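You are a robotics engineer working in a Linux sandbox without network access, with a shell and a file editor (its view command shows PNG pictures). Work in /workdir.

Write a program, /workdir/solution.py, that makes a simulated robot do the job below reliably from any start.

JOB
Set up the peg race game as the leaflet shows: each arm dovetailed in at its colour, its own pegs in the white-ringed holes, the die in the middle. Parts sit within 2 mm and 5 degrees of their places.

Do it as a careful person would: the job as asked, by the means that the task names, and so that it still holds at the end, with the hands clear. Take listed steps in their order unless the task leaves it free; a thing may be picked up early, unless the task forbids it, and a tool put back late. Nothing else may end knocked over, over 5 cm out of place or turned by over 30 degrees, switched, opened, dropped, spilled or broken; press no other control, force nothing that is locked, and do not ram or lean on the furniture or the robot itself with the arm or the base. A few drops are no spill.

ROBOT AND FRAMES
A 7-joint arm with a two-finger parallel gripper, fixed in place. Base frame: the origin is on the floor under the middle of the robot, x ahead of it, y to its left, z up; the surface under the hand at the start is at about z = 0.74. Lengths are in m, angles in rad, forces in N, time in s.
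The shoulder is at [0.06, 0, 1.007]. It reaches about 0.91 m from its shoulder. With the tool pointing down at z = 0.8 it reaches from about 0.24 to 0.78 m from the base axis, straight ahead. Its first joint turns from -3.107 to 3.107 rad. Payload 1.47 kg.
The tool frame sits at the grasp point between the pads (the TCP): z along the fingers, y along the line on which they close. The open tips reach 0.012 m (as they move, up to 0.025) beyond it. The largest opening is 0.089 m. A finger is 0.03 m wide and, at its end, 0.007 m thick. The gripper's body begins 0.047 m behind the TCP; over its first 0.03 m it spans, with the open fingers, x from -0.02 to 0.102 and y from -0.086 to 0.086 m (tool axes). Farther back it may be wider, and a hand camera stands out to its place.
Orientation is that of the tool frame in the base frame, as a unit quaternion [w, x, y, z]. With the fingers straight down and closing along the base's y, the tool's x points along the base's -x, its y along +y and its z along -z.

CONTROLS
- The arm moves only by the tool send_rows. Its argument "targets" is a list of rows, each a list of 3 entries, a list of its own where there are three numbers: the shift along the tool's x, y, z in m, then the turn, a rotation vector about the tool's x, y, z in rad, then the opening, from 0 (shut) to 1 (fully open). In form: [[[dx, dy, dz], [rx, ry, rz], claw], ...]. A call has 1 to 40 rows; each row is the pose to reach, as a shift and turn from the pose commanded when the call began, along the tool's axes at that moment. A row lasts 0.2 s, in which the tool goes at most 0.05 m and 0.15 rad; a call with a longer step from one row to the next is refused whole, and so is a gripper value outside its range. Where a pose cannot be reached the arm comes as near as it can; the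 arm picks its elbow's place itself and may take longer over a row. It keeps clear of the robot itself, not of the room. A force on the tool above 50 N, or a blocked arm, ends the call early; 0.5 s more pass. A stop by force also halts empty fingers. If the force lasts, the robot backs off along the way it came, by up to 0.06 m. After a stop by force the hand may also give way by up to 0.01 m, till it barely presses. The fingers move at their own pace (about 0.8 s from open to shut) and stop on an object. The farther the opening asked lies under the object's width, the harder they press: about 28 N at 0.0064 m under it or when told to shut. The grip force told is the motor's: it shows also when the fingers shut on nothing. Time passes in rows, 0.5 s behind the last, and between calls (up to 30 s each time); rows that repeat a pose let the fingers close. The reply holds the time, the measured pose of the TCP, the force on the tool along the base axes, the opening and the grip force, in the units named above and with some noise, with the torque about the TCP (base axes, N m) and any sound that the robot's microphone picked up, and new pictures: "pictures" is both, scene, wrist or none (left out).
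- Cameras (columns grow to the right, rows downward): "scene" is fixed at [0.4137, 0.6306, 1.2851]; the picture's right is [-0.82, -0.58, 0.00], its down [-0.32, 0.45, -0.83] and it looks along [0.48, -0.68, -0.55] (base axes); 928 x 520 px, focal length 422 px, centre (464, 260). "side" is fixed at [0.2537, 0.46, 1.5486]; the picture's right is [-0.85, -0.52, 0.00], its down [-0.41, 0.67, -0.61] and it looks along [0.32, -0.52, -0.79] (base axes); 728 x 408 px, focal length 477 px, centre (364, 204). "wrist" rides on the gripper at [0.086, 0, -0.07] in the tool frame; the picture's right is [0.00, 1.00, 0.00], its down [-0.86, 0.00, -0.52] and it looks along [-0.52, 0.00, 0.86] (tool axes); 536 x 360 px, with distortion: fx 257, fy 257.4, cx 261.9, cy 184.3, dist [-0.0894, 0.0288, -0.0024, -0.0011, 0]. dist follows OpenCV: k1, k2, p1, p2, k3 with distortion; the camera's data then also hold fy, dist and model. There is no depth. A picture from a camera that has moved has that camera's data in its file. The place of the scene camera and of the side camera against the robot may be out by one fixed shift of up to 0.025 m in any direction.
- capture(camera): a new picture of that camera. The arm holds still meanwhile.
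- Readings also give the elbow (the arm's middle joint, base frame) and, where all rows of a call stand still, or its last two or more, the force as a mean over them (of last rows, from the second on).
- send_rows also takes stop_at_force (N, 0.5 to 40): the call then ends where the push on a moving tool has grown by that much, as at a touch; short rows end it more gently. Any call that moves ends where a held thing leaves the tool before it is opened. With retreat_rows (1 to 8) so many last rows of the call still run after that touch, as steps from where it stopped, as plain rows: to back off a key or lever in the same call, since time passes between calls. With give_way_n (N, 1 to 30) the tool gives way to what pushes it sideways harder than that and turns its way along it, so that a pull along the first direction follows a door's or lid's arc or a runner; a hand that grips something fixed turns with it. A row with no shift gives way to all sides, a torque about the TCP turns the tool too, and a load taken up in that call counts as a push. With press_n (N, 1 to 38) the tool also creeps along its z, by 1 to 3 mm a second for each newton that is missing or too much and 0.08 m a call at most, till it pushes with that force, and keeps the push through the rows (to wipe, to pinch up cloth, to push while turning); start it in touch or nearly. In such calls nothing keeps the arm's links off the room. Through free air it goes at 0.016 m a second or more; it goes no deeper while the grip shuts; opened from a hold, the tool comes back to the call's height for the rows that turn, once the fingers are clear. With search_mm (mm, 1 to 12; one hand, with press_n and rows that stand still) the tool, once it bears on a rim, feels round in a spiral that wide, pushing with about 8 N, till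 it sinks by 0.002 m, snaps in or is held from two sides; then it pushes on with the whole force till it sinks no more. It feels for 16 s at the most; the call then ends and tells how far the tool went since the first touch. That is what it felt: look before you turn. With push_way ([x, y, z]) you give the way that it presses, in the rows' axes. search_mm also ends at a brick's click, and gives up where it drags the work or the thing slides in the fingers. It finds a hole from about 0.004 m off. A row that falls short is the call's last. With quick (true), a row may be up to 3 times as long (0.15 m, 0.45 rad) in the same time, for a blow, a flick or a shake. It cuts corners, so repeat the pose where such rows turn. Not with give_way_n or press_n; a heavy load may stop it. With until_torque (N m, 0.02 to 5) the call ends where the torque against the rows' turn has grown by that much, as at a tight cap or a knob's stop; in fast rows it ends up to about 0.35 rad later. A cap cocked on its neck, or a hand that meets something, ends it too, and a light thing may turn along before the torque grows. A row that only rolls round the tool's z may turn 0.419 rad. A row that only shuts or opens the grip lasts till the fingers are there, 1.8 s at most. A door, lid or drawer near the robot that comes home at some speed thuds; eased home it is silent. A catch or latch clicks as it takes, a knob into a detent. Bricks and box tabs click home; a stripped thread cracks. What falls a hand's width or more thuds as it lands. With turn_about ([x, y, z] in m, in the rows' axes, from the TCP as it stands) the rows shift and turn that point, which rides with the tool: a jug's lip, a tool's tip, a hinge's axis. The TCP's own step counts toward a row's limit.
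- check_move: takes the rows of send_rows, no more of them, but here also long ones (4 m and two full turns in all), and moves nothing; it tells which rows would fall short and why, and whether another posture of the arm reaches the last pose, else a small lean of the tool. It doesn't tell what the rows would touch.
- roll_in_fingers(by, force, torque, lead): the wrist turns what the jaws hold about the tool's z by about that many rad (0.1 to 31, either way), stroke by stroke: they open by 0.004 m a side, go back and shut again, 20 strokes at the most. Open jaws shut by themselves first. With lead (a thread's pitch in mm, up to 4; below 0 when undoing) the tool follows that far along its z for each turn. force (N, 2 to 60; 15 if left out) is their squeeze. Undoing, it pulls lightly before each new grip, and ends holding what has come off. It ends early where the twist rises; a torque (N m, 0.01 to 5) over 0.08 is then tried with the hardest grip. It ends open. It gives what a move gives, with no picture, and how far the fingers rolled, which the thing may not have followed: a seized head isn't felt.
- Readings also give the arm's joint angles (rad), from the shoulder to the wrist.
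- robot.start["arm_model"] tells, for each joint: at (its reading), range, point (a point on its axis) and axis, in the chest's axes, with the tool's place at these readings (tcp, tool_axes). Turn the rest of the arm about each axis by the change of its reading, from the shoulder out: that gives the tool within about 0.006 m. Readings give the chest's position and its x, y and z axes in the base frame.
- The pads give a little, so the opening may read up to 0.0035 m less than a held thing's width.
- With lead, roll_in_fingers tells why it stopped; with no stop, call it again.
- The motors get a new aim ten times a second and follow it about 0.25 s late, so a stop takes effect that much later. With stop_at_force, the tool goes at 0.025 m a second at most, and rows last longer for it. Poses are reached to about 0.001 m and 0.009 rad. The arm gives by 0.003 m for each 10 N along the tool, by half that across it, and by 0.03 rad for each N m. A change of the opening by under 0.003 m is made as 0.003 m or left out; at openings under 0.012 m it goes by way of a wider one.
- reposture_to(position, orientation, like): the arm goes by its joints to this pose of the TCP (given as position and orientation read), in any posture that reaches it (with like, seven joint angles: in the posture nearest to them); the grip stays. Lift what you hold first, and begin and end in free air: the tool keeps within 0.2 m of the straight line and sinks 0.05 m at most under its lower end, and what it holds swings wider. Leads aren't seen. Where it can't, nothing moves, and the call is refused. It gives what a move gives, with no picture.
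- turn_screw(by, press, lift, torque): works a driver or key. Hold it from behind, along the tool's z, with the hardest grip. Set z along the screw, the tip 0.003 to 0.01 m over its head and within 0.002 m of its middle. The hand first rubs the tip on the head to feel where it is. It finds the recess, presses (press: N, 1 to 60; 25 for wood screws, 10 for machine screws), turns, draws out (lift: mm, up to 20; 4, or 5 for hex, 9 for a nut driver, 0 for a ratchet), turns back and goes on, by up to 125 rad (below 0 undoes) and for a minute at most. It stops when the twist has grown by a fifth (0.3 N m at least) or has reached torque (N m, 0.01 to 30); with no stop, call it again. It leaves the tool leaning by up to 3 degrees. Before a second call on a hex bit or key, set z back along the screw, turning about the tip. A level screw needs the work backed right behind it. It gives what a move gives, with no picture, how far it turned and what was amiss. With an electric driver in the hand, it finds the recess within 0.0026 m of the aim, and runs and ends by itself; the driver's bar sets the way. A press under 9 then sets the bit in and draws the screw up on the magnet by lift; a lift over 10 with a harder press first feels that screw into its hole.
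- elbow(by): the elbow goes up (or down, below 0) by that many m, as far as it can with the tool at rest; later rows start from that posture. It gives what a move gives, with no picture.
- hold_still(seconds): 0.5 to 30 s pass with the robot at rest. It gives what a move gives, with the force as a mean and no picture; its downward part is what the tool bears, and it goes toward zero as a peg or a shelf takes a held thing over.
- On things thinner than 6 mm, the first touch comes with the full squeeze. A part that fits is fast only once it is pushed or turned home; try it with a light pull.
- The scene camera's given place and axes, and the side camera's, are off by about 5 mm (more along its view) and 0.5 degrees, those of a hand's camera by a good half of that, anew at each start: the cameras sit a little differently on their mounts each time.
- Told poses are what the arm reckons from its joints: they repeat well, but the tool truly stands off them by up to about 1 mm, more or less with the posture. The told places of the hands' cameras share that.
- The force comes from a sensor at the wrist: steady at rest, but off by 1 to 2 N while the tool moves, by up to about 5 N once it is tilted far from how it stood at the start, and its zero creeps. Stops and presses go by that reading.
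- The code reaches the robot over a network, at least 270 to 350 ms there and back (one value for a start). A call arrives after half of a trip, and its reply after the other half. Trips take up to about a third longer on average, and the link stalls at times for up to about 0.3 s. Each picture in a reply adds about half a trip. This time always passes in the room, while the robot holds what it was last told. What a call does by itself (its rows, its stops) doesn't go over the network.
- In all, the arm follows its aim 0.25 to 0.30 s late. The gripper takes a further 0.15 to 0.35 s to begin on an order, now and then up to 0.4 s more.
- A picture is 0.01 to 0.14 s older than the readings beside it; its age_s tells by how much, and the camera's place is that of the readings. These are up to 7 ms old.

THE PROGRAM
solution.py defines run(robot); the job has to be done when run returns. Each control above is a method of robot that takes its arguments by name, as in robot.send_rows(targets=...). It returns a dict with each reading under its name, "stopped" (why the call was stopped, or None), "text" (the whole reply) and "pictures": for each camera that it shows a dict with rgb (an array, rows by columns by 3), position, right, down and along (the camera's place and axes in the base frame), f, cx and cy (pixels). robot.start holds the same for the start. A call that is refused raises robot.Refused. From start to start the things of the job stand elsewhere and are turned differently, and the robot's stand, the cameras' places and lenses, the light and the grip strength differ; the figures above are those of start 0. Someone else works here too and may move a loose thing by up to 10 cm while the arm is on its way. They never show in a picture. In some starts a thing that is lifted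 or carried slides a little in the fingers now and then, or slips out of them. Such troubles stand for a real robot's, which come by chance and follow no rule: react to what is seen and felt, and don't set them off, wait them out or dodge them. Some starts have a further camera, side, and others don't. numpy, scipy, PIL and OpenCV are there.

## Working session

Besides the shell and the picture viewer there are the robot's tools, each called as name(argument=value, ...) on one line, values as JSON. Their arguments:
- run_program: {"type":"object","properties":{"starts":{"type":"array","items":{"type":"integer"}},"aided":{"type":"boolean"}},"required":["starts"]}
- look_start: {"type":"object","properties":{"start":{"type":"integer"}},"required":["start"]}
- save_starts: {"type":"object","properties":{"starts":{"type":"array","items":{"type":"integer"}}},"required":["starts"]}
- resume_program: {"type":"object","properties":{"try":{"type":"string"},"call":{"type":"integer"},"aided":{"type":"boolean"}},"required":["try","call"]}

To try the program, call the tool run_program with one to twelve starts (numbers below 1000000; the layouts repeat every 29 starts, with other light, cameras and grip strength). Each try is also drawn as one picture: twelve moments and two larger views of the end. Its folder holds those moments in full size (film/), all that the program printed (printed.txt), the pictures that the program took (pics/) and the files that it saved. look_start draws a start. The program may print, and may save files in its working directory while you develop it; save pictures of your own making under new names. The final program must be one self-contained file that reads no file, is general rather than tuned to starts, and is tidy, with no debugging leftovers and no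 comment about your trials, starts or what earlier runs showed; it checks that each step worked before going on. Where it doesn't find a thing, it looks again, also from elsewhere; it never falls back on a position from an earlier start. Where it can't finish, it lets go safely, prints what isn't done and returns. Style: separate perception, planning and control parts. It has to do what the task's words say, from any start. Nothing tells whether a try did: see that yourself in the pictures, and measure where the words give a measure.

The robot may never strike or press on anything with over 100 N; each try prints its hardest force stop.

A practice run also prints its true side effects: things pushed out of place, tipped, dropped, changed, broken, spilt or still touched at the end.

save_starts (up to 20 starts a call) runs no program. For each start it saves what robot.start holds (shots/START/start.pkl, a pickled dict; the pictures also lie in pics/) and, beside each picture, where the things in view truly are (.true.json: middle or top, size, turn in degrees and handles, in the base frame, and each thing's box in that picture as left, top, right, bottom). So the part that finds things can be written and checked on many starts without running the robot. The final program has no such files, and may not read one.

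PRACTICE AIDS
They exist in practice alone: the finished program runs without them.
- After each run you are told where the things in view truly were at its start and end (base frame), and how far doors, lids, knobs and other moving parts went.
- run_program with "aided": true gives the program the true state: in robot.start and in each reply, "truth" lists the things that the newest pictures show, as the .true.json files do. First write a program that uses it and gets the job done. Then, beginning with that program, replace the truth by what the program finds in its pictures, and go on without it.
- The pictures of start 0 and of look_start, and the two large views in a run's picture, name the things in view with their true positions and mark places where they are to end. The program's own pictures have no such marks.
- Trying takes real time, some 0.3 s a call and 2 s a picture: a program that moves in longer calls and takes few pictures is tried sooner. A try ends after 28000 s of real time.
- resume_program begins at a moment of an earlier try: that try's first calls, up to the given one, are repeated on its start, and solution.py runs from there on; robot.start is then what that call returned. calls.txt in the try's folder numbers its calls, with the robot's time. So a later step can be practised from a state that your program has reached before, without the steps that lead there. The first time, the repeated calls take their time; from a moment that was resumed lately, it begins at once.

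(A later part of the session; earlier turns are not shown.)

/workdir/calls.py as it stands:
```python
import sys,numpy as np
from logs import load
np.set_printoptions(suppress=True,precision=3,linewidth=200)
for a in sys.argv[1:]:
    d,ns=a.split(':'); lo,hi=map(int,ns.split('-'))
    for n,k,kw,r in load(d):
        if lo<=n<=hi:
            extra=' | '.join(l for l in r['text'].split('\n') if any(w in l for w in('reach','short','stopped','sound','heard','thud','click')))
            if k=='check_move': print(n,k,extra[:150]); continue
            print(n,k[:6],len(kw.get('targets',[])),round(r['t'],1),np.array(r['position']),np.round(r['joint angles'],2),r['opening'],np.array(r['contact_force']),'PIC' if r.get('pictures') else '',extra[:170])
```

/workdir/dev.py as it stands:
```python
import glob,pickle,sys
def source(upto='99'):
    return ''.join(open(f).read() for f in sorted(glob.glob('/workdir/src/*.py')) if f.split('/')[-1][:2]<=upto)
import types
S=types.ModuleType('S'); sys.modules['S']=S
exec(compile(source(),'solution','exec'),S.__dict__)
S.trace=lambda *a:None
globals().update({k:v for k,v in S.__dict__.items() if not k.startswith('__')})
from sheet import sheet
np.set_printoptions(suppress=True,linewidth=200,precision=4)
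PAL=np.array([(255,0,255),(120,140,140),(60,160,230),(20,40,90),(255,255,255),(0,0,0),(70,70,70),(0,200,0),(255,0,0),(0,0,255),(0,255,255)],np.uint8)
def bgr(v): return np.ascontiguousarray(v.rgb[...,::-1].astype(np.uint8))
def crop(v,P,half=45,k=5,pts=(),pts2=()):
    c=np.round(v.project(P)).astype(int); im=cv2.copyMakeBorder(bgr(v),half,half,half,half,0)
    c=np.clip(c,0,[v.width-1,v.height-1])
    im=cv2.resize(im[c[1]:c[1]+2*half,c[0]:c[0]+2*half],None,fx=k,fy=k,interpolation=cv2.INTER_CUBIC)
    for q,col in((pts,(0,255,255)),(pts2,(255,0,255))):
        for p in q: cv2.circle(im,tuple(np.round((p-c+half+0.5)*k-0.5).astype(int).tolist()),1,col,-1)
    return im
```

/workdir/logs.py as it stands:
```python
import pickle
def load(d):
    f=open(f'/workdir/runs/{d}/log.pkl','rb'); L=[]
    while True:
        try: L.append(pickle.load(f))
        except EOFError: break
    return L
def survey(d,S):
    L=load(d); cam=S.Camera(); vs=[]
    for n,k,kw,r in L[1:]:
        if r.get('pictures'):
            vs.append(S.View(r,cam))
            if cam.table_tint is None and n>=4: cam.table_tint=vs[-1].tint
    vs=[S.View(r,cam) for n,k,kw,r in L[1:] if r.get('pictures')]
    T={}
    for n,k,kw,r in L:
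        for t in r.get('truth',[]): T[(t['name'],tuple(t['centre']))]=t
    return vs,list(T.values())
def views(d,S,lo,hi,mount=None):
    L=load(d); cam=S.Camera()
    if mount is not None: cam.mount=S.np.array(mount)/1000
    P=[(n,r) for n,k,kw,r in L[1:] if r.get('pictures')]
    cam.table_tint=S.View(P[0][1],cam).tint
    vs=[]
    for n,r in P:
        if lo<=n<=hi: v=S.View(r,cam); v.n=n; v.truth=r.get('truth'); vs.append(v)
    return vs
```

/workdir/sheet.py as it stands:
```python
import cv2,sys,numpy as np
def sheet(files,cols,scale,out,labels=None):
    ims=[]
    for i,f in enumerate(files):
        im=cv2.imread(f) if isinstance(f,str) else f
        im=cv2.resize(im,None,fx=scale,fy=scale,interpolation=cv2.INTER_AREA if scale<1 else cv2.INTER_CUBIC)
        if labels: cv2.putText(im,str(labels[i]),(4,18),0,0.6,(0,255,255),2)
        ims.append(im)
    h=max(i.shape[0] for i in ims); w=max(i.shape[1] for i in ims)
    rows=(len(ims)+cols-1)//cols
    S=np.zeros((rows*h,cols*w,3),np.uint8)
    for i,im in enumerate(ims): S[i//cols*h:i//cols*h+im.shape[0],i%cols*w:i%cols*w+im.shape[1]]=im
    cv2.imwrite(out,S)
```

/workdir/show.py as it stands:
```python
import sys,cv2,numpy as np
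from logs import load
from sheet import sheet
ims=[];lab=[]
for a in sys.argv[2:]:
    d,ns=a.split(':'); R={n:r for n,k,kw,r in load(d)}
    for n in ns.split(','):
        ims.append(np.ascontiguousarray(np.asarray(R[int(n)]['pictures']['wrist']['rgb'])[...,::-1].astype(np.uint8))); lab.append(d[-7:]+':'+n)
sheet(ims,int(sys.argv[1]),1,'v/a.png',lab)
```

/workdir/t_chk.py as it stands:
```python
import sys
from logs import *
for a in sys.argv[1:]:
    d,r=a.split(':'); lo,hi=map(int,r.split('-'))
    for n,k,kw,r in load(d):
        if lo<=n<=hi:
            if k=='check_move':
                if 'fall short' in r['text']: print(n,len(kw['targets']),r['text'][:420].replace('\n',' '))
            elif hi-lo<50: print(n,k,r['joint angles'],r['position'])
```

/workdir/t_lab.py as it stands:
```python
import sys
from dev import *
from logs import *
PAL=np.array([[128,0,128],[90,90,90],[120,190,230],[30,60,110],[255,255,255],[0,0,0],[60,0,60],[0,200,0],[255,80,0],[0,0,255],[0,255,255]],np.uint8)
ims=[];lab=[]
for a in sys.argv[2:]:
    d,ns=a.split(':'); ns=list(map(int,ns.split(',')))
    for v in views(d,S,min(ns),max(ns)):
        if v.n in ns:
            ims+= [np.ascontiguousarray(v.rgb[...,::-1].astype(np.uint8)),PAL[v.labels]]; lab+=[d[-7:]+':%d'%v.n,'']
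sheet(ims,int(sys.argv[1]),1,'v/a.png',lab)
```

run_program(starts=[59,60,61,62,63,64,65,67,68,69,71,72], aided=true)

```text
start 59: the program ran to its end; ended at 867 s after 434 calls; force stops 0; side effects: none; picture: runs/015_start59/film.png
truly, at the start (base frame, m): game hub middle [0.558, 0.155, 0.749], turned -107.0 degrees; game arm middle [0.415, 0.184, 0.749], turned -93.0 degrees; game arm middle [0.502, -0.239, 0.749], turned 165.0 degrees; game arm middle [0.596, 0.013, 0.749], turned 68.0 degrees; game arm middle [0.508, 0.446, 0.749], turned -179.0 degrees; game peg middle [0.632, 0.507, 0.759], turned -83.0 degrees; game peg middle [0.617, 0.466, 0.759], turned -41.0 degrees; game peg middle [0.668, 0.236, 0.759], turned 149.0 degrees; game peg middle [0.86, 0.228, 0.759], turned 133.0 degrees; game peg middle [0.567, -0.183, 0.759], turned 16.0 degrees; game peg middle [0.564, -0.132, 0.747], turned 89.0 degrees; game peg middle [0.73, -0.095, 0.759], turned -21.0 degrees; game peg middle [0.564, -0.239, 0.759], turned -5.0 degrees; game die middle [0.591, -0.368, 0.749], turned -134.0 degrees
truly, at the end (base frame, m): game hub middle [0.423, 0.001, 0.749], turned -130.0 degrees; game arm middle [0.36, 0.053, 0.749], turned 50.0 degrees; game arm middle [0.369, -0.062, 0.749], turned 140.0 degrees; game arm middle [0.485, -0.052, 0.749], turned -130.0 degrees; game arm middle [0.475, 0.063, 0.749], turned -40.0 degrees; game peg middle [0.505, -0.091, 0.764], turned -56.0 degrees; game peg middle [0.319, 0.067, 0.764], turned -37.0 degrees; game peg middle [0.331, -0.081, 0.764], turned 109.0 degrees; game peg middle [0.86, 0.228, 0.759], turned 133.0 degrees; game peg middle [0.34, 0.092, 0.764], turned 43.0 degrees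; game peg middle [0.514, 0.083, 0.764], turned -126.0 degrees; game peg middle [0.526, -0.066, 0.764], turned 29.0 degrees; game peg middle [0.356, -0.102, 0.764], turned -1.0 degrees; game die middle [0.424, 0.001, 0.759], turned -130.0 degrees; peg block middle [0.634, -0.148, 0.749], turned -84.0 degrees
Looking again: the blue arm slipped out of the fingers.
Not done: blue peg not in its place

start 60: the program ran to its end; ended at 675 s after 364 calls; force stops 0; side effects: none; picture: runs/015_start60/film.png
truly, at the start (base frame, m): game hub middle [0.557, -0.028, 0.749], turned -145.0 degrees; game arm middle [0.507, 0.14, 0.749], turned -118.0 degrees; game arm middle [0.436, -0.4, 0.749], turned 94.0 degrees; game arm middle [0.45, -0.236, 0.749], turned 72.0 degrees; game arm middle [0.651, 0.315, 0.749], turned 121.0 degrees; game peg middle [0.871, 0.177, 0.759], turned 40.0 degrees; game peg middle [0.86, 0.126, 0.759], turned 68.0 degrees; game peg middle [0.694, 0.146, 0.764], turned -92.0 degrees; game peg middle [0.677, 0.04, 0.759], turned -109.0 degrees; game peg middle [0.653, -0.355, 0.759], turned 108.0 degrees; game peg middle [0.708, -0.26, 0.764], turned -91.0 degrees; game peg middle [0.695, -0.401, 0.759], turned 90.0 degrees; game peg middle [0.653, -0.287, 0.759], turned -174.0 degrees; game die middle [0.51, -0.538, 0.749], turned -4.0 degrees; peg block middle [0.707, -0.278, 0.749], turned -91.0 degrees
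truly, at the end (base frame, m): game hub middle [0.454, -0.061, 0.749], turned 130.0 degrees; game arm middle [0.516, -0.008, 0.749], turned -49.0 degrees; game arm middle [0.401, 0.002, 0.749], turned 39.0 degrees; game arm middle [0.391, -0.113, 0.749], turned 129.0 degrees; game arm middle [0.506, -0.123, 0.749], turned -140.0 degrees; game peg middle [0.349, -0.125, 0.764], turned -77.0 degrees; game peg middle [0.557, 0.006, 0.764], turned -116.0 degrees; game peg middle [0.389, 0.043, 0.764], turned -97.0 degrees; game peg middle [0.519, -0.164, 0.764], turned -136.0 degrees; game peg middle [0.535, 0.031, 0.764], turned 149.0 degrees; game peg middle [0.544, -0.142, 0.764], turned 33.0 degrees; game peg middle [0.37, -0.151, 0.764], turned 17.0 degrees; game peg middle [0.363, 0.022, 0.764], turned -111.0 degrees; game die middle [0.453, -0.06, 0.759], turned 130.0 degrees; peg block middle [0.707, -0.278, 0.749], turned -91.0 degrees
Looking again: the blue peg slipped out of the fingers.
The game is set up.

start 61: the program ran to its end; ended at 563 s after 317 calls; force stops 0; side effects: none; picture: runs/015_start61/film.png
truly, at the start (base frame, m): game hub middle [0.441, -0.341, 0.749], turned -96.0 degrees; game arm middle [0.501, -0.193, 0.749], turned -171.0 degrees; game arm middle [0.16, -0.461, 0.749], turned -11.0 degrees; game arm middle [0.244, -0.367, 0.749], turned -151.0 degrees; game arm middle [0.631, -0.059, 0.749], turned -101.0 degrees; game peg middle [0.876, -0.233, 0.759], turned 24.0 degrees; game peg middle [0.824, -0.231, 0.759], turned -80.0 degrees; game peg middle [0.633, -0.284, 0.759], turned 93.0 degrees; game peg middle [0.674, -0.25, 0.759], turned -45.0 degrees; game peg middle [0.363, -0.449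, 0.759], turned -90.0 degrees; game peg middle [0.291, -0.577, 0.759], turned 120.0 degrees; game peg middle [0.432, -0.632, 0.759], turned -175.0 degrees; game peg middle [0.325, -0.635, 0.759], turned -34.0 degrees; game die middle [0.265, -0.62, 0.749], turned 12.0 degrees; peg block middle [0.4, -0.583, 0.749], turned -135.0 degrees
truly, at the end (base frame, m): game hub middle [0.36, -0.282, 0.749], turned -99.0 degrees; game arm middle [0.28, -0.269, 0.749], turned 81.0 degrees; game arm middle [0.346, -0.362, 0.749], turned 170.0 degrees; game arm middle [0.441, -0.295, 0.749], turned -99.0 degrees; game arm middle [0.372, -0.202, 0.749], turned -9.0 degrees; game peg middle [0.478, -0.318, 0.764], turned -75.0 degrees; game peg middle [0.243, -0.246, 0.764], turned -134.0 degrees; game peg middle [0.323, -0.399, 0.764], turned 61.0 degrees; game peg middle [0.394, -0.164, 0.764], turned -53.0 degrees; game peg middle [0.238, -0.279, 0.764], turned -99.0 degrees; game peg middle [0.361, -0.16, 0.764], turned 156.0 degrees; game peg middle [0.483, -0.285, 0.764], turned -117.0 degrees; game peg middle [0.356, -0.404, 0.764], turned -21.0 degrees; game die middle [0.36, -0.282, 0.759], turned 81.0 degrees; peg block middle [0.4, -0.583, 0.749], turned -135.0 degrees
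The game is set up.

start 62: the program ran to its end; ended at 589 s after 330 calls; force stops 0; side effects: none; picture: runs/015_start62/film.png
truly, at the start (base frame, m): game hub middle [0.597, -0.062, 0.749], turned 41.0 degrees; game arm middle [0.478, 0.096, 0.749], turned 35.0 degrees; game arm middle [0.375, -0.369, 0.749], turned -157.0 degrees; game arm middle [0.496, -0.201, 0.749], turned 61.0 degrees; game arm middle [0.46, 0.249, 0.749], turned 24.0 degrees; game peg middle [0.597, 0.227, 0.759], turned -95.0 degrees; game peg middle [0.694, 0.102, 0.759], turned -169.0 degrees; game peg middle [0.593, 0.098, 0.759], turned -18.0 degrees; game peg middle [0.699, 0.018, 0.759], turned 173.0 degrees; game peg middle [0.488, -0.283, 0.759], turned -21.0 degrees; game peg middle [0.612, -0.198, 0.759], turned -147.0 degrees; game peg middle [0.562, -0.312, 0.759], turned 179.0 degrees; game peg middle [0.772, -0.42, 0.759], turned 174.0 degrees; game die middle [0.635, -0.47, 0.749], turned 151.0 degrees; peg block middle [0.645, 0.21, 0.749], turned -90.0 degrees
truly, at the end (base frame, m): game hub middle [0.478, -0.055, 0.749], turned 40.0 degrees; game arm middle [0.53, -0.118, 0.749], turned -140.0 degrees; game arm middle [0.54, -0.002, 0.749], turned -50.0 degrees; game arm middle [0.425, 0.007, 0.749], turned 40.0 degrees; game arm middle [0.416, -0.108, 0.749], turned 131.0 degrees; game peg middle [0.387, 0.027, 0.764], turned -100.0 degrees; game peg middle [0.543, -0.159, 0.764], turned -174.0 degrees; game peg middle [0.56, 0.037, 0.764], turned -22.0 degrees; game peg middle [0.396, -0.147, 0.764], turned 169.0 degrees; game peg middle [0.568, -0.138, 0.764], turned -3.0 degrees; game peg middle [0.375, -0.122, 0.764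], turned -151.0 degrees; game peg middle [0.412, 0.049, 0.764], turned -118.0 degrees; game peg middle [0.581, 0.011, 0.764], turned -100.0 degrees; game die middle [0.478, -0.055, 0.759], turned -140.0 degrees; peg block middle [0.645, -0.33, 0.749], turned -90.0 degrees
The game is set up.

start 63: the program ran to its end; ended at 654 s after 360 calls; force stops 0; side effects: none; picture: runs/015_start63/film.png
truly, at the start (base frame, m): game hub middle [0.44, -0.359, 0.749], turned -65.0 degrees; game arm middle [0.565, -0.07, 0.749], turned -124.0 degrees; game arm middle [0.229, -0.46, 0.749], turned -133.0 degrees; game arm middle [0.268, -0.369, 0.749], turned -162.0 degrees; game arm middle [0.68, -0.011, 0.749], turned 27.0 degrees; game peg middle [0.874, -0.176, 0.759], turned 71.0 degrees; game peg middle [0.613, -0.229, 0.759], turned 96.0 degrees; game peg middle [0.741, -0.3, 0.748], turned 52.0 degrees; game peg middle [0.633, -0.363, 0.759], turned 94.0 degrees; game peg middle [0.498, -0.449, 0.759], turned -94.0 degrees; game peg middle [0.431, -0.528, 0.764], turned -136.0 degrees; game peg middle [0.423, -0.637, 0.759], turned 80.0 degrees; game peg middle [0.355, -0.66, 0.759], turned 71.0 degrees; game die middle [0.306, -0.59, 0.749], turned -140.0 degrees; peg block middle [0.719, -0.232, 0.749], turned -133.0 degrees
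truly, at the end (base frame, m): game hub middle [0.395, -0.207, 0.749], turned 11.0 degrees; game arm middle [0.41, -0.287, 0.749], turned -170.0 degrees; game arm middle [0.476, -0.191, 0.749], turned -79.0 degrees; game arm middle [0.379, -0.127, 0.749], turned 11.0 degrees; game arm middle [0.315, -0.223, 0.749], turned 101.0 degrees; game peg middle [0.355, -0.091, 0.764], turned 172.0 degrees; game peg middle [0.432, -0.323, 0.764], turned 83.0 degrees; game peg middle [0.512, -0.168, 0.764], turned -167.0 degrees; game peg middle [0.273, -0.214, 0.764], turned 60.0 degrees; game peg middle [0.4, -0.329, 0.764], turned -61.0 degrees; game peg middle [0.279, -0.246, 0.764], turned -124.0 degrees; game peg middle [0.387, -0.085, 0.764], turned 46.0 degrees; game peg middle [0.518, -0.201, 0.764], turned 149.0 degrees; game die middle [0.395, -0.207, 0.759], turned -79.0 degrees; peg block middle [0.418, -0.54, 0.749], turned -136.0 degrees
The game is set up.

start 64: the program ran to its end; ended at 588 s after 330 calls; force stops 0; side effects: none; picture: runs/015_start64/film.png
truly, at the start (base frame, m): game hub middle [0.62, 0.011, 0.749], turned 90.0 degrees; game arm middle [0.48, 0.128, 0.749], turned 27.0 degrees; game arm middle [0.447, -0.303, 0.749], turned -105.0 degrees; game arm middle [0.544, -0.109, 0.749], turned -4.0 degrees; game arm middle [0.399, 0.293, 0.749], turned 50.0 degrees; game peg middle [0.753, 0.238, 0.759], turned 177.0 degrees; game peg middle [0.607, 0.27, 0.759], turned -177.0 degrees; game peg middle [0.642, 0.158, 0.759], turned -179.0 degrees; game peg middle [0.709, 0.287, 0.759], turned 149.0 degrees; game peg middle [0.671, -0.162, 0.759], turned -123.0 degrees; game peg middle [0.724, -0.216, 0.759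], turned -128.0 degrees; game peg middle [0.626, -0.384, 0.759], turned 53.0 degrees; game peg middle [0.807, -0.344, 0.759], turned -168.0 degrees; game die middle [0.565, -0.36, 0.749], turned 45.0 degrees; peg block middle [0.645, 0.26, 0.749], turned -90.0 degrees; rusty bearing middle [0.485, 0.6, 0.747], turned -90.0 degrees
truly, at the end (base frame, m): game hub middle [0.394, -0.056, 0.749], turned 121.0 degrees; game arm middle [0.464, -0.014, 0.749], turned -59.0 degrees; game arm middle [0.353, 0.015, 0.749], turned 30.0 degrees; game arm middle [0.324, -0.097, 0.749], turned 120.0 degrees; game arm middle [0.436, -0.126, 0.749], turned -150.0 degrees; game peg middle [0.281, -0.102, 0.764], turned -108.0 degrees; game peg middle [0.507, -0.007, 0.764], turned 125.0 degrees; game peg middle [0.347, 0.057, 0.764], turned 99.0 degrees; game peg middle [0.441, -0.168, 0.764], turned 157.0 degrees; game peg middle [0.49, 0.022, 0.764], turned -159.0 degrees; game peg middle [0.471, -0.152, 0.764], turned -98.0 degrees; game peg middle [0.298, -0.131, 0.764], turned 15.0 degrees; game peg middle [0.319, 0.041, 0.764], turned -26.0 degrees; game die middle [0.395, -0.055, 0.759], turned -60.0 degrees; peg block middle [0.645, -0.28, 0.749], turned -90.0 degrees
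The game is set up.

start 65: the program ran to its end; ended at 612 s after 343 calls; force stops 0; side effects: none; picture: runs/015_start65/film.png
truly, at the start (base frame, m): game hub middle [0.604, 0.113, 0.749], turned -109.0 degrees; game arm middle [0.458, 0.214, 0.749], turned 176.0 degrees; game arm middle [0.483, -0.242, 0.749], turned -149.0 degrees; game arm middle [0.463, 0.01, 0.749], turned -27.0 degrees; game arm middle [0.521, 0.418, 0.749], turned -104.0 degrees; game peg middle [0.558, 0.357, 0.759], turned -3.0 degrees; game peg middle [0.58, 0.209, 0.759], turned -24.0 degrees; game peg middle [0.671, 0.22, 0.759], turned 109.0 degrees; game peg middle [0.569, 0.249, 0.759], turned -68.0 degrees; game peg middle [0.509, -0.079, 0.759], turned 75.0 degrees; game peg middle [0.676, -0.065, 0.759], turned -59.0 degrees; game peg middle [0.473, -0.129, 0.759], turned -32.0 degrees; game peg middle [0.764, -0.214, 0.759], turned -71.0 degrees; game die middle [0.601, -0.353, 0.749], turned 147.0 degrees; peg block middle [0.645, -0.23, 0.749], turned -90.0 degrees
truly, at the end (base frame, m): game hub middle [0.341, -0.356, 0.749], turned -99.0 degrees; game arm middle [0.261, -0.342, 0.749], turned 80.0 degrees; game arm middle [0.328, -0.436, 0.749], turned 170.0 degrees; game arm middle [0.422, -0.368, 0.749], turned -99.0 degrees; game arm middle [0.354, -0.275, 0.749], turned -9.0 degrees; game peg middle [0.464, -0.358, 0.764], turned -125.0 degrees; game peg middle [0.219, -0.351, 0.764], turned -146.0 degrees; game peg middle [0.338, -0.478, 0.764], turned -35.0 degrees; game peg middle [0.376, -0.238, 0.764], turned -121.0 degrees; game peg middle [0.224, -0.319, 0.764], turned -2.0 degrees; game peg middle [0.343, -0.233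, 0.764], turned -68.0 degrees; game peg middle [0.459, -0.39, 0.764], turned -63.0 degrees; game peg middle [0.305, -0.472, 0.764], turned -58.0 degrees; game die middle [0.342, -0.355, 0.759], turned 171.0 degrees
The game is set up.

start 67: the program ran to its end; ended at 603 s after 327 calls; force stops 0; side effects: none; picture: runs/015_start67/film.png
truly, at the start (base frame, m): game hub middle [0.607, 0.006, 0.749], turned -58.0 degrees; game arm middle [0.434, 0.244, 0.749], turned -39.0 degrees; game arm middle [0.369, -0.205, 0.749], turned 173.0 degrees; game arm middle [0.356, -0.045, 0.749], turned 34.0 degrees; game arm middle [0.462, 0.365, 0.749], turned -70.0 degrees; game peg middle [0.73, 0.371, 0.759], turned -117.0 degrees; game peg middle [0.502, 0.493, 0.759], turned 149.0 degrees; game peg middle [0.604, 0.321, 0.759], turned 158.0 degrees; game peg middle [0.772, 0.349, 0.759], turned 161.0 degrees; game peg middle [0.546, -0.099, 0.759], turned -38.0 degrees; game peg middle [0.729, -0.027, 0.759], turned 90.0 degrees; game peg middle [0.528, -0.168, 0.759], turned -149.0 degrees; game peg middle [0.636, -0.279, 0.759], turned -84.0 degrees; game die middle [0.575, -0.219, 0.749], turned 9.0 degrees; peg block middle [0.645, 0.36, 0.749], turned -90.0 degrees
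truly, at the end (base frame, m): game hub middle [0.503, 0.071, 0.749], turned -100.0 degrees; game arm middle [0.423, 0.085, 0.749], turned 80.0 degrees; game arm middle [0.488, -0.009, 0.749], turned 169.0 degrees; game arm middle [0.584, 0.057, 0.749], turned -100.0 degrees; game arm middle [0.517, 0.151, 0.749], turned -10.0 degrees; game peg middle [0.625, 0.066, 0.764], turned -82.0 degrees; game peg middle [0.38, 0.075, 0.764], turned 161.0 degrees; game peg middle [0.496, -0.052, 0.764], turned 124.0 degrees; game peg middle [0.508, 0.193, 0.764], turned 106.0 degrees; game peg middle [0.386, 0.108, 0.764], turned -2.0 degrees; game peg middle [0.54, 0.187, 0.764], turned 12.0 degrees; game peg middle [0.62, 0.033, 0.764], turned -137.0 degrees; game peg middle [0.464, -0.046, 0.764], turned -162.0 degrees; game die middle [0.503, 0.071, 0.759], turned -10.0 degrees; peg block middle [0.645, -0.18, 0.749], turned -90.0 degrees
The game is set up.

start 68: the program ran to its end; ended at 560 s after 324 calls; force stops 0; side effects: none; picture: runs/015_start68/film.png
truly, at the start (base frame, m): game hub middle [0.528, 0.053, 0.749], turned 44.0 degrees; game arm middle [0.609, 0.211, 0.749], turned -34.0 degrees; game arm middle [0.436, -0.206, 0.749], turned -86.0 degrees; game arm middle [0.479, -0.098, 0.749], turned 10.0 degrees; game arm middle [0.427, 0.451, 0.749], turned -79.0 degrees; game peg middle [0.698, 0.304, 0.759], turned 176.0 degrees; game peg middle [0.702, 0.343, 0.759], turned -100.0 degrees; game peg middle [0.703, 0.259, 0.759], turned 88.0 degrees; game peg middle [0.568, 0.345, 0.759], turned -33.0 degrees; game peg middle [0.558, -0.087, 0.759], turned -44.0 degrees; game peg middle [0.606, -0.058, 0.759], turned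 -32.0 degrees; game peg middle [0.734, -0.222, 0.759], turned 14.0 degrees; game peg middle [0.709, -0.116, 0.759], turned 104.0 degrees; game die middle [0.528, -0.305, 0.749], turned 18.0 degrees; peg block middle [0.645, -0.18, 0.749], turned -90.0 degrees
truly, at the end (base frame, m): game hub middle [0.427, 0.126, 0.749], turned 61.0 degrees; game arm middle [0.498, 0.086, 0.749], turned -119.0 degrees; game arm middle [0.466, 0.198, 0.749], turned -29.0 degrees; game arm middle [0.356, 0.167, 0.749], turned 61.0 degrees; game arm middle [0.387, 0.055, 0.749], turned 151.0 degrees; game peg middle [0.329, 0.2, 0.764], turned -78.0 degrees; game peg middle [0.541, 0.081, 0.764], turned -61.0 degrees; game peg middle [0.5, 0.224, 0.764], turned 58.0 degrees; game peg middle [0.353, 0.029, 0.764], turned -84.0 degrees; game peg middle [0.525, 0.052, 0.764], turned -28.0 degrees; game peg middle [0.381, 0.012, 0.764], turned -16.0 degrees; game peg middle [0.313, 0.172, 0.764], turned 119.0 degrees; game peg middle [0.471, 0.24, 0.764], turned -173.0 degrees; game die middle [0.427, 0.126, 0.759], turned 61.0 degrees; peg block middle [0.645, -0.18, 0.749], turned -90.0 degrees
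The game is set up.

start 69: the program ran to its end; ended at 726 s after 393 calls; force stops 0; side effects: none; picture: runs/015_start69/film.png
truly, at the start (base frame, m): game hub middle [0.538, 0.166, 0.749], turned -47.0 degrees; game arm middle [0.501, 0.366, 0.749], turned -94.0 degrees; game arm middle [0.364, -0.153, 0.749], turned -122.0 degrees; game arm middle [0.48, -0.015, 0.749], turned -26.0 degrees; game arm middle [0.433, 0.52, 0.749], turned 27.0 degrees; game peg middle [0.574, 0.541, 0.759], turned 21.0 degrees; game peg middle [0.756, 0.443, 0.759], turned -161.0 degrees; game peg middle [0.608, 0.284, 0.759], turned 120.0 degrees; game peg middle [0.676, 0.292, 0.759], turned 120.0 degrees; game peg middle [0.554, -0.022, 0.759], turned 108.0 degrees; game peg middle [0.642, -0.015, 0.759], turned -26.0 degrees; game peg middle [0.592, -0.086, 0.759], turned -154.0 degrees; game peg middle [0.568, -0.192, 0.759], turned 53.0 degrees; game die middle [0.652, -0.264, 0.749], turned -50.0 degrees; peg block middle [0.645, -0.13, 0.749], turned -90.0 degrees
truly, at the end (base frame, m): game hub middle [0.415, 0.163, 0.749], turned -20.0 degrees; game arm middle [0.387, 0.087, 0.749], turned 160.0 degrees; game arm middle [0.492, 0.135, 0.749], turned -110.0 degrees; game arm middle [0.442, 0.24, 0.749], turned -19.0 degrees; game arm middle [0.338, 0.192, 0.749], turned 69.0 degrees; game peg middle [0.471, 0.272, 0.764], turned -46.0 degrees; game peg middle [0.357, 0.055, 0.764], turned -114.0 degrees; game peg middle [0.535, 0.137, 0.764], turned 168.0 degrees; game peg middle [0.295, 0.19, 0.764], turned -170.0 degrees; game peg middle [0.388, 0.044, 0.764], turned 110.0 degrees; game peg middle [0.307, 0.221, 0.764],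 turned 21.0 degrees; game peg middle [0.44, 0.283, 0.764], turned -125.0 degrees; game peg middle [0.524, 0.106, 0.764], turned 79.0 degrees; game die middle [0.415, 0.163, 0.759], turned -20.0 degrees; peg block middle [0.645, -0.13, 0.749], turned -90.0 degrees
Looking again: the yellow arm slipped out of the fingers.
Looking again: the green arm slipped out of the fingers.
The game is set up.

start 71: the program ran to its end; ended at 1090 s after 539 calls; force stops 0; side effects: none; picture: runs/015_start71/film.png
truly, at the start (base frame, m): game hub middle [0.457, 0.231, 0.749], turned 147.0 degrees; game arm middle [0.596, 0.121, 0.749], turned -48.0 degrees; game arm middle [0.375, -0.211, 0.749], turned 169.0 degrees; game arm middle [0.384, -0.028, 0.749], turned 3.0 degrees; game arm middle [0.54, 0.365, 0.749], turned -97.0 degrees; game peg middle [0.636, 0.452, 0.759], turned -109.0 degrees; game peg middle [0.598, 0.456, 0.759], turned 109.0 degrees; game peg middle [0.693, 0.268, 0.759], turned 145.0 degrees; game peg middle [0.698, 0.21, 0.759], turned -87.0 degrees; game peg middle [0.722, -0.126, 0.759], turned -46.0 degrees; game peg middle [0.63, -0.203, 0.764], turned -95.0 degrees; game peg middle [0.614, -0.108, 0.759], turned -83.0 degrees; game peg middle [0.791, -0.306, 0.759], turned -78.0 degrees; game die middle [0.465, -0.376, 0.749], turned -102.0 degrees; peg block middle [0.645, 0.31, 0.749], turned -90.0 degrees
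truly, at the end (base frame, m): game hub middle [0.377, 0.239, 0.749], turned 170.0 degrees; game arm middle [0.391, 0.319, 0.749], turned -10.0 degrees; game arm middle [0.296, 0.253, 0.749], turned 80.0 degrees; game arm middle [0.363, 0.159, 0.749], turned 170.0 degrees; game arm middle [0.458, 0.225, 0.749], turned -100.0 degrees; game peg middle [0.339, 0.122, 0.764], turned 173.0 degrees; game peg middle [0.381, 0.361, 0.764], turned 77.0 degrees; game peg middle [0.26, 0.275, 0.764], turned -90.0 degrees; game peg middle [0.499, 0.234, 0.764], turned -30.0 degrees; game peg middle [0.414, 0.356, 0.764], turned 34.0 degrees; game peg middle [0.494, 0.202, 0.764], turned -60.0 degrees; game peg middle [0.371, 0.116, 0.764], turned -49.0 degrees; game peg middle [0.254, 0.243, 0.764], turned 89.0 degrees; game die middle [0.377, 0.239, 0.759], turned -10.0 degrees; peg block middle [0.645, 0.31, 0.749], turned -90.0 degrees
Looking again: the blue arm is not where it was.
Looking again: the green peg is not in its place.
Looking again: the green peg is not in its place.
Looking again: the green peg is not in its place.
Looking again: the green peg is not in its place.
Looking again: the green peg is not in its place.
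Looking again: the green peg is not in its place.
The game is set up.

start 72: the program ran to its end; ended at 665 s after 353 calls; force stops 0; side effects: none; picture: runs/015_start72/film.png
truly, at the start (base frame, m): game hub middle [0.471, 0.04, 0.749], turned -59.0 degrees; game arm middle [0.501, 0.192, 0.749], turned -64.0 degrees; game arm middle [0.401, -0.247, 0.749], turned -65.0 degrees; game arm middle [0.539, -0.197, 0.749], turned -52.0 degrees; game arm middle [0.544, 0.315, 0.749], turned -109.0 degrees; game peg middle [0.676, 0.356, 0.759], turned 100.0 degrees; game peg middle [0.766, 0.384, 0.759], turned -67.0 degrees; game peg middle [0.619, 0.205, 0.759], turned -31.0 degrees; game peg middle [0.683, 0.106, 0.759], turned 158.0 degrees; game peg middle [0.702, -0.137, 0.759], turned 144.0 degrees; game peg middle [0.645, -0.212, 0.764], turned -90.0 degrees; game peg middle [0.799, -0.196, 0.759], turned -37.0 degrees; game peg middle [0.703, -0.186, 0.759], turned -31.0 degrees; game die middle [0.686, -0.38, 0.749], turned -73.0 degrees; peg block middle [0.645, 0.31, 0.749], turned -90.0 degrees
truly, at the end (base frame, m): game hub middle [0.473, 0.041, 0.749], turned -58.0 degrees; game arm middle [0.403, -0.001, 0.749], turned 121.0 degrees; game arm middle [0.515, -0.028, 0.749], turned -149.0 degrees; game arm middle [0.541, 0.085, 0.749], turned -58.0 degrees; game arm middle [0.43, 0.111, 0.749], turned 31.0 degrees; game peg middle [0.583, 0.092, 0.764], turned -163.0 degrees; game peg middle [0.36, -0.007, 0.764], turned -174.0 degrees; game peg middle [0.55, -0.054, 0.764], turned -67.0 degrees; game peg middle [0.423, 0.154, 0.764], turned 167.0 degrees; game peg middle [0.377, -0.036, 0.764], turned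 176.0 degrees; game peg middle [0.395, 0.137, 0.764], turned -58.0 degrees; game peg middle [0.566, 0.12, 0.764], turned -118.0 degrees; game peg middle [0.522, -0.071, 0.764], turned 23.0 degrees; game die middle [0.473, 0.042, 0.759], turned -58.0 degrees; peg block middle [0.645, -0.23, 0.749], turned -90.0 degrees
Looking again: the red peg slipped out of the fingers.
The game is set up.
```

```bash
cd /workdir; grep -E "no move|SETBACK|GONE|untangle|tangled|missing|inspect|press|STOP|REFUSED|None|lead-in.*True" runs/015_start*/log.txt | grep -v " scene " | sed 's/runs.015_start//; s/.log.txt//' | cut -c1-130
```

```text
59:124 STOP stopped in row 4: the held thing left the tool; the commanded pose is now the measured one
59:124 SETBACK the blue arm slipped out of the fingers
59:305 no move blue peg 0
59:346 no move blue peg 0
59:346 no move blue peg 0
59:369 press die 0.9964 [-0.8, -0.3, 2.1] True
59:370 no move blue peg 0
59:370 no move blue peg 0
59:397 no move blue peg 0
59:397 no move blue peg 0
59:425 no move blue peg 0
59:425 no move blue peg 0
60:221 STOP stopped in row 7: the held thing left the tool; the commanded pose is now the measured one
60:221 SETBACK the blue peg slipped out of the fingers
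60:289 press green peg 0.1964 [-0.4, -0.2, 0.9] True
60:290 tangled 0 [ 2.22  0.22 -2.64  2.66  0.16  0.68 -0.18]
60:300 untangle False [ 0.37  1.28 -0.1   0.76 -1.01  0.9   1.71]
63:270 no move yellow peg 0
64:301 GONE die
69:55 STOP stopped in row 6: the held thing left the tool; the commanded pose is now the measured one
69:55 SETBACK the yellow arm slipped out of the fingers
69:106 STOP stopped in row 2: the held thing left the tool; the commanded pose is now the measured one
69:106 SETBACK the green arm slipped out of the fingers
69:362 tangled 0 [-2.76  0.43  2.22  2.84  0.3   0.74 -2.06]
71:121 locate blue arm None None
71:121 SETBACK the blue arm is not where it was
71:334 press yellow peg 0.2964 [-0.1, -0.1, 0.8] True
71:365 examine green peg None None None
71:365 SETBACK the green peg is not in its place
71:401 examine green peg None None None
71:401 SETBACK the green peg is not in its place
71:435 examine green peg None None None
71:435 SETBACK the green peg is not in its place
71:469 examine green peg None None None
71:469 SETBACK the green peg is not in its place
71:503 examine green peg None None None
71:503 SETBACK the green peg is not in its place
71:537 examine green peg None None None
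71:537 SETBACK the green peg is not in its place
72:272 STOP stopped in row 4: the held thing left the tool; the commanded pose is now the measured one
72:272 SETBACK the red peg slipped out of the fingers
```

```bash
cd /workdir && python t_chk.py $(for s in 59 60 61 62 63 64 65 67 68 69 71 72; do echo 015_start$s:0-600; done) | cut -c1-170 | awk '{k=$0; sub(/^[0-9]+ [0-9]+ /,"",k); if(k!=last)print; last=k}' | head -60; sed -n '/examine die/,$p' runs/015_start71/log.txt | grep -v elbow | head -30 | cut -c1-140
```

```text
279 14 would fall short: row 8, 9, 10 (row 8: joint 1 at its end (1 is at the shoulder); short by 0.051 m and 0.0 rad; another posture of the arm reaches the last pose)
280 14 would fall short: row 8, 9, 10, 11 (row 8: joint 1 at its end (1 is at the shoulder); short by 0.064 m and 0.0 rad; another posture of the arm reaches the last pos
281 14 would fall short: row 8, 9, 10, 11 (row 8: joint 1 at its end (1 is at the shoulder); short by 0.053 m and 0.0 rad; another posture of the arm reaches the last pos
358 examine die True [0. 0. 0.] 0.8281
365 examine green arm True [0.07 1.06 0.  ] 1.0
365 examine blue arm True [-0.01 -0.4   0.  ] 1.0
365 examine red arm True [0.3  0.29 0.  ] 0.9888
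365 examine yellow arm True [-0.41  0.4   0.  ] 0.9944
365 examine green peg None None None
365 SETBACK the green peg is not in its place
393 scene hub 0.377,0.239; green arm* 0.361,0.151; blue arm* 0.465,0.223; red arm* 0.392,0.327; yellow arm* 0.288,0.254; block 0.646,0.309; 
401 examine green arm True [-0.22 -0.12  0.  ] 1.0
401 examine blue arm True [ 0.04 -0.1   0.  ] 0.994
401 examine red arm True [ 0.03 -0.01  0.  ] 0.9944
401 examine yellow arm True [-0.01 -0.48  0.  ] 0.9944
401 examine green peg None None None
401 SETBACK the green peg is not in its place
427 scene hub 0.377,0.239; green arm* 0.361,0.151; blue arm* 0.465,0.223; red arm* 0.392,0.327; yellow arm* 0.288,0.254; block 0.646,0.310; 
435 examine green arm True [ 0.21 -0.43  0.  ] 1.0
435 examine blue arm True [0.2  0.03 0.  ] 0.994
435 examine red arm True [ 0.41 -0.41  0.  ] 1.0
435 examine yellow arm True [ 0.32 -0.43  0.  ] 0.9944
435 examine green peg None None None
435 SETBACK the green peg is not in its place
461 scene hub 0.377,0.239; green arm* 0.361,0.151; blue arm* 0.465,0.223; red arm* 0.392,0.327; yellow arm* 0.288,0.254; block 0.646,0.309; 
469 examine green arm True [-0.16 -0.34  0.  ] 1.0
469 examine blue arm True [ 0.23 -0.21  0.  ] 0.994
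469 examine red arm True [ 0.14 -0.55  0.  ] 1.0
469 examine yellow arm True [-0.42 -0.34  0.  ] 0.989
469 examine green peg None None None
469 SETBACK the green peg is not in its place
495 scene hub 0.377,0.239; green arm* 0.361,0.151; blue arm* 0.465,0.223; red arm* 0.392,0.327; yellow arm* 0.288,0.254; block 0.626,-0.222;
503 examine green arm True [ 0.19 -0.31  0.  ] 1.0
```

```bash
cd /workdir && grep -E "mount|scene" runs/015_start59/log.txt | head -2; sed -n '/^300 /,/^312 /p' runs/015_start59/log.txt | head; grep mount runs/015_start71/log.txt; python calls.py 015_start71:359-365; sed -n '/^279 /,/^312 /p' runs/015_start60/log.txt | cut -c1-120; python calls.py 015_start60:275-305 | cut -c1-200; python show.py 3 015_start71:360,362,363,365 015_start64:299,301 2>&1 | tail -1
```

```text
28 mount [ 2.25  2.22  2.03  0.79  0.53 -4.13] 18
28 scene hub 0.558,0.154; green arm 0.588,0.016; blue arm 0.508,0.438; red arm 0.423,0.183; yellow arm 0.500,-0.247; block 0.647,0.359; block 0.634,-0.150; green peg 0.729,-0.096; green peg 0.630,0.508; blue peg_ 0.556,-0.132; blue peg 0.858,0.228; red peg 0.567,-0.184; red peg 0.617,0.466; yellow peg 0.668,0.235; yellow peg 0.563,-0.239; die 0.590,-0.368 MISSING []
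300 lead-in [ 0.05 -0.37  8.29] False
301 seat [ 0.35 -0.07 -0.11] [0.3, 0.3, 1.3] True
305 examine green peg True [-0. -0. -0.] 1.0
305 no move blue peg 0
306 move blue peg take -2.9 -0.34 put -2.0 1.28 0.0276 0 8
309 locate blue peg [-0.07 -0.05  0.  ] 0.9566
313 grip blue peg 0.0144 [-0.46 -0.51  0.29]
316 elbow [ 0.17  0.35 -0.38  2.29  0.82  0.27  2.17] [1.1 0.6 0.7] 609.8
320 down blue peg [0.04 0.11 6.04] [1.1, 0.4, 0.8] True
324 locate blue peg [-1.12 -0.06  0.  ] 0.7971
34 mount [-1.26 -0.19  0.74  4.33  3.7   0.68] 20
359 check_move every row is in reach
360 send_r 20 658.7 [0.314 0.285 0.908] [-0.2  -0.49  1.11  2.46  0.24  0.91  1.35] 0.0119 [-0.3 -0.1 -0.1] PIC 
361 check_move every row is in reach
362 elbow 0 660.8 [0.314 0.285 0.909] [ 0.29 -0.27  0.66  2.46 -0.11  0.9   1.63] 0.0119 [-0.6  0.   0. ]  out of reach, approached as far as the arm can: row 1
363 send_r 13 664.2 [0.311 0.197 0.908] [ 0.66 -0.65  0.02  2.86 -0.02  0.68  0.13] 0.0119 [-0.5  0.   0.2] PIC 
364 check_move every row is in reach
365 send_r 13 668.1 [0.392 0.162 0.908] [ 1.03 -0.38 -0.68  2.55  0.02  0.84 -1.4 ] 0.0119 [-0.6  0.2  0.2] PIC 
275 check_move every row is in reach
276 elbow 0 510.8 [ 0.402 -0.041  0.835] [ 2.12  0.28 -2.07  2.62 -0.07  0.72  1.87] 0.014 [-0.1 -0.1  0.2]  out of reach, approached as far as the arm can: row 1
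277 send_r 6 512.8 [ 0.37  -0.146  0.817] [ 1.95  0.22 -2.23  2.72 -0.24  0.55  1.7 ] 0.014 [-0.4 -0.1  0.3]  
278 send_r 5 514.7 [ 0.372 -0.145  0.805] [ 1.88  0.17 -2.18  2.72 -0.32  0.52  1.77] 0.014 [-0.3  0.1  0.3]  
279 send_r 2 516.0 [ 0.372 -0.146  0.804] [ 1.88  0.17 -2.17  2.72 -0.32  0.51  1.78] 0.014 [-0.2  0.   0.2]  
280 send_r 2 517.3 [ 0.371 -0.146  0.805] [ 1.88  0.18 -2.17  2.72 -0.31  0.51  1.76] 0.014 [-0.3 -0.1  0.2]  
281 send_r 4 518.9 [ 0.371 -0.146  0.797] [ 1.83  0.14 -2.14  2.72 -0.38  0.5   1.82] 0.014 [-0.2  0.   0.3]  
282 send_r 3 520.5 [ 0.371 -0.145  0.791] [ 1.78  0.11 -2.1   2.72 -0.44  0.48  1.87] 0.014 [-0.6 -0.1  1. ]  stopped in row 3: the force on the tool changed by as much as was asked; the commanded pos
283 send_r 1 522.6 [ 0.371 -0.145  0.791] [ 1.78  0.11 -2.1   2.72 -0.44  0.48  1.87] 0.0216 [-0.4  0.   0.3]  
284 send_r 2 523.9 [ 0.371 -0.145  0.821] [ 1.93  0.26 -2.21  2.72 -0.17  0.56  1.65] 0.0216 [-0.5 -0.1  0.3]  
285 check_move every row is in reach
286 send_r 6 526.2 [ 0.387 -0.076  0.818] [ 2.03  0.27 -2.08  2.69 -0.11  0.62  1.81] 0.0216 [-0.2 -0.2  0.3] PIC 
287 check_move every row is in reach
288 send_r 14 530.4 [ 0.371 -0.147  0.823] [ 2.24  0.17 -2.67  2.68  0.13  0.62 -0.15] 0.0 [-0.4 -0.2  0.4]  
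289 send_r 7 532.9 [ 0.372 -0.147  0.807] [ 2.22  0.12 -2.64  2.69  0.1   0.56 -0.13] 0.0 [-0.4 -0.2  0.9]  stopped in row 7: the force on the tool changed by as much as was asked; the commanded pose 
290 send_r 2 534.1 [ 0.372 -0.147  0.837] [ 2.22  0.22 -2.64  2.66  0.16  0.68 -0.18] 0.0 [-0.1 -0.1  0.4]  
291 send_r 3 535.8 [ 0.371 -0.147  0.901] [ 2.2   0.38 -2.65  2.58  0.22  0.91 -0.23] 0.0 [-0.3  0.   0.1]  
292 repost 0 539.9 [ 0.391 -0.155  1.   ] [-0.44 -0.52 -0.    2.48  0.02  1.   -0.08] 0.0 [-0.5 -0.1  0.2]  
293 check_move every row is in reach
294 check_move every row is in reach
295 send_r 20 545.9 [0.785 0.196 0.825] [ 0.32  1.03  0.14  1.01 -0.81  0.99  1.56] 0.022 [-0.6  0.   0.4] PIC 
296 check_move every row is in reach
297 send_r 8 548.9 [0.855 0.131 0.818] [ 0.37  1.25 -0.09  0.78 -1.02  0.91  1.7 ] 0.022 [-0.5  0.3  0.5] PIC 
298 send_r 1 551.3 [0.854 0.131 0.783] [ 0.37  1.33 -0.1   0.72 -1.02  0.89  1.72] 0.022 [-0.6  0.2  0.5]  
299 send_r 1 552.7 [0.854 0.131 0.782] [ 0.37  1.34 -0.1   0.72 -1.02  0.89  1.72] 0.0144 [-0.7  0.2  0.4]  
300 send_r 2 554.0 [0.854 0.131 0.803] [ 0.37  1.28 -0.1   0.76 -1.01  0.9   1.71] 0.0144 [-0.8  0.1  0.2]  
301 send_r 9 556.8 [0.573 0.088 0.899] [ 0.55  0.16 -0.12  2.26 -1.35  0.87  2.22] 0.0144 [-0.7  0.2  0.3]  
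302 repost 0 560.5 [0.494 0.076 0.899] [-0.02 -0.12  0.2   2.44  0.04  0.64 -0.  ] 0.0144 [-0.3  0.1  0.3]  
303 send_r 24 566.1 [ 0.596 -0.083  0.836] [-0.33  0.83  0.06  1.23  0.26  1.61 -2.64] 0.0144 [-0.1 -0.2  0.5] PIC 
304 check_move every row is in reach
305 send_r 6 568.9 [0.561 0.001 0.814] [-0.34  0.97  0.16  1.18  0.38  1.8  -2.58] 0.0144 [-0.1 -0.2  0.6]  
KeyError: 'wrist'
```

```bash
cd /workdir && sed -n '/^296 /,/^312 /p' runs/015_start64/log.txt | cut -c1-120; python - <<'E'
from logs import *
for n,k,kw,r in load('015_start64'):
    if 295<=n<=306 and r.get('pictures'): print(n,[(t['centre'],t['yaw']) for t in r['truth'] if 'die' in t['name']])
for n,k,kw,r in load('015_start59'):
    if 305<=n<=324 and k!='check_move': print(n,k,r['position'],r['contact_force'],r['opening'],[(t['centre'],t['tilt']) for t in r.get('truth',[]) if 'peg' in t['name'] and abs(t['centre'][0]-r['position'][0])<0.1 and abs(t['centre'][1]-r['position'][1])<0.1 and r.get('pictures')])
E
python t_lab.py 4 015_start64:298,299,300,301 015_start59:312,317,318,324
```

```text
296 move die take -0.2 0.0 put 0.7 0.0 0.032 0 40
299 locate die [ 0.03 -0.05  0.  ] 0.8054
301 GONE die
302 move die take 1.3 0.0 put -0.9 0.0 0.032 3 40
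304 locate die [-0.04  0.24  0.  ] 0.8035
308 grip die 0.0188 [-0.32  0.09 -0.3 ]
311 locate hub [ 1.22 -0.42  0.  ] 1.0
315 entry [ 0.2   0.12 11.5 ]
316 lead-in [0.1  0.22 3.2 ] False
317 seat [0.4  0.12 1.  ] [-0.1, 0.1, 0.9] True
321 examine die True [0. 0. 0.] 0.875
325 elbow [-0.11 -0.48  0.31  2.68 -0.13  0.92  1.59] [ 0.  -0.3 -0.2] 577.0
328 examine green arm True [-0.38  0.48  0.  ] 1.0
328 examine blue arm True [-0.77 -0.39  0.  ] 1.0
328 examine red arm True [-0.48  0.51  0.  ] 0.9778
328 examine yellow arm True [-0.69  0.29  0.  ] 0.9833
328 examine green peg True [-0.72  0.84 -0.  ] 1.0
328 examine green peg True [-0.53  0.95 -0.  ] 1.0
328 examine blue peg True [-1.14 -0.51 -0.  ] 1.0
328 examine blue peg True [-1.06 -0.66 -0.  ] 1.0
328 examine red peg True [-0.66  1.03 -0.  ] 1.0
328 examine red peg True [-0.86  0.91 -0.  ] 1.0
328 examine yellow peg True [-0.29  0.42 -0.  ] 1.0
328 examine yellow peg True [-0.38  0.58 -0.  ] 1.0
328 examine die True [0. 0. 0.] 0.9062
295 [([0.565, -0.36, 0.749], 45.0)]
299 [([0.565, -0.36, 0.749], 45.0)]
301 [([0.565, -0.36, 0.749], 45.0)]
304 [([0.565, -0.36, 0.749], 45.0)]
306 [([0.565, -0.36, 0.749], 45.0)]
305 send_rows [0.4539, -0.1472, 0.8175] [0.5, 0.2, 0.9] 0.022 [([0.505, -0.091, 0.764], 0), ([0.526, -0.066, 0.764], 0), ([0.356, -0.102, 0.764], 0)]
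308 send_rows [0.5465, -0.1412, 0.8243] [-0.1, 0.3, -0.1] 0.0279 []
309 send_rows [0.6076, -0.1302, 0.8205] [0.1, -0.2, 0.0] 0.0279 [([0.564, -0.132, 0.747], 93), ([0.526, -0.066, 0.764], 0), ([0.634, -0.148, 0.749], 0)]
311 send_rows [0.5581, -0.132, 0.8048] [0.0, -0.1, 0.0] 0.0279 [([0.505, -0.091, 0.764], 0), ([0.564, -0.132, 0.747], 93), ([0.526, -0.066, 0.764], 0), ([0.634, -0.148, 0.749], 0)]
312 send_rows [0.558, -0.1325, 0.7703] [-0.3, -0.1, 0.4] 0.0279 []
313 send_rows [0.5579, -0.1325, 0.7705] [-0.1, 0.0, 0.4] 0.0144 []
314 send_rows [0.5576, -0.1322, 0.7901] [-0.2, 0.0, 0.3] 0.0144 []
316 elbow [0.5587, -0.1316, 0.7908] [-0.3, -0.1, 0.4] 0.0144 []
317 send_rows [0.4492, -0.3198, 0.8274] [0.6, -0.1, 0.1] 0.0144 [([0.435, -0.326, 0.81], 39)]
319 send_rows [0.3664, -0.3542, 0.7791] [1.3, 0.8, 0.6] 0.0144 []
320 send_rows [0.3664, -0.3536, 0.7694] [1.1, 0.4, 0.8] 0.0144 []
321 send_rows [0.3665, -0.3536, 0.7694] [1.3, 0.5, 0.7] 0.0212 []
322 send_rows [0.3664, -0.3532, 0.7993] [1.4, 0.8, 0.3] 0.0212 []
324 send_rows [0.439, -0.3239, 0.8252] [0.5, 0.0, 0.3] 0.0212 [([0.344, -0.363, 0.759], 0)]
```

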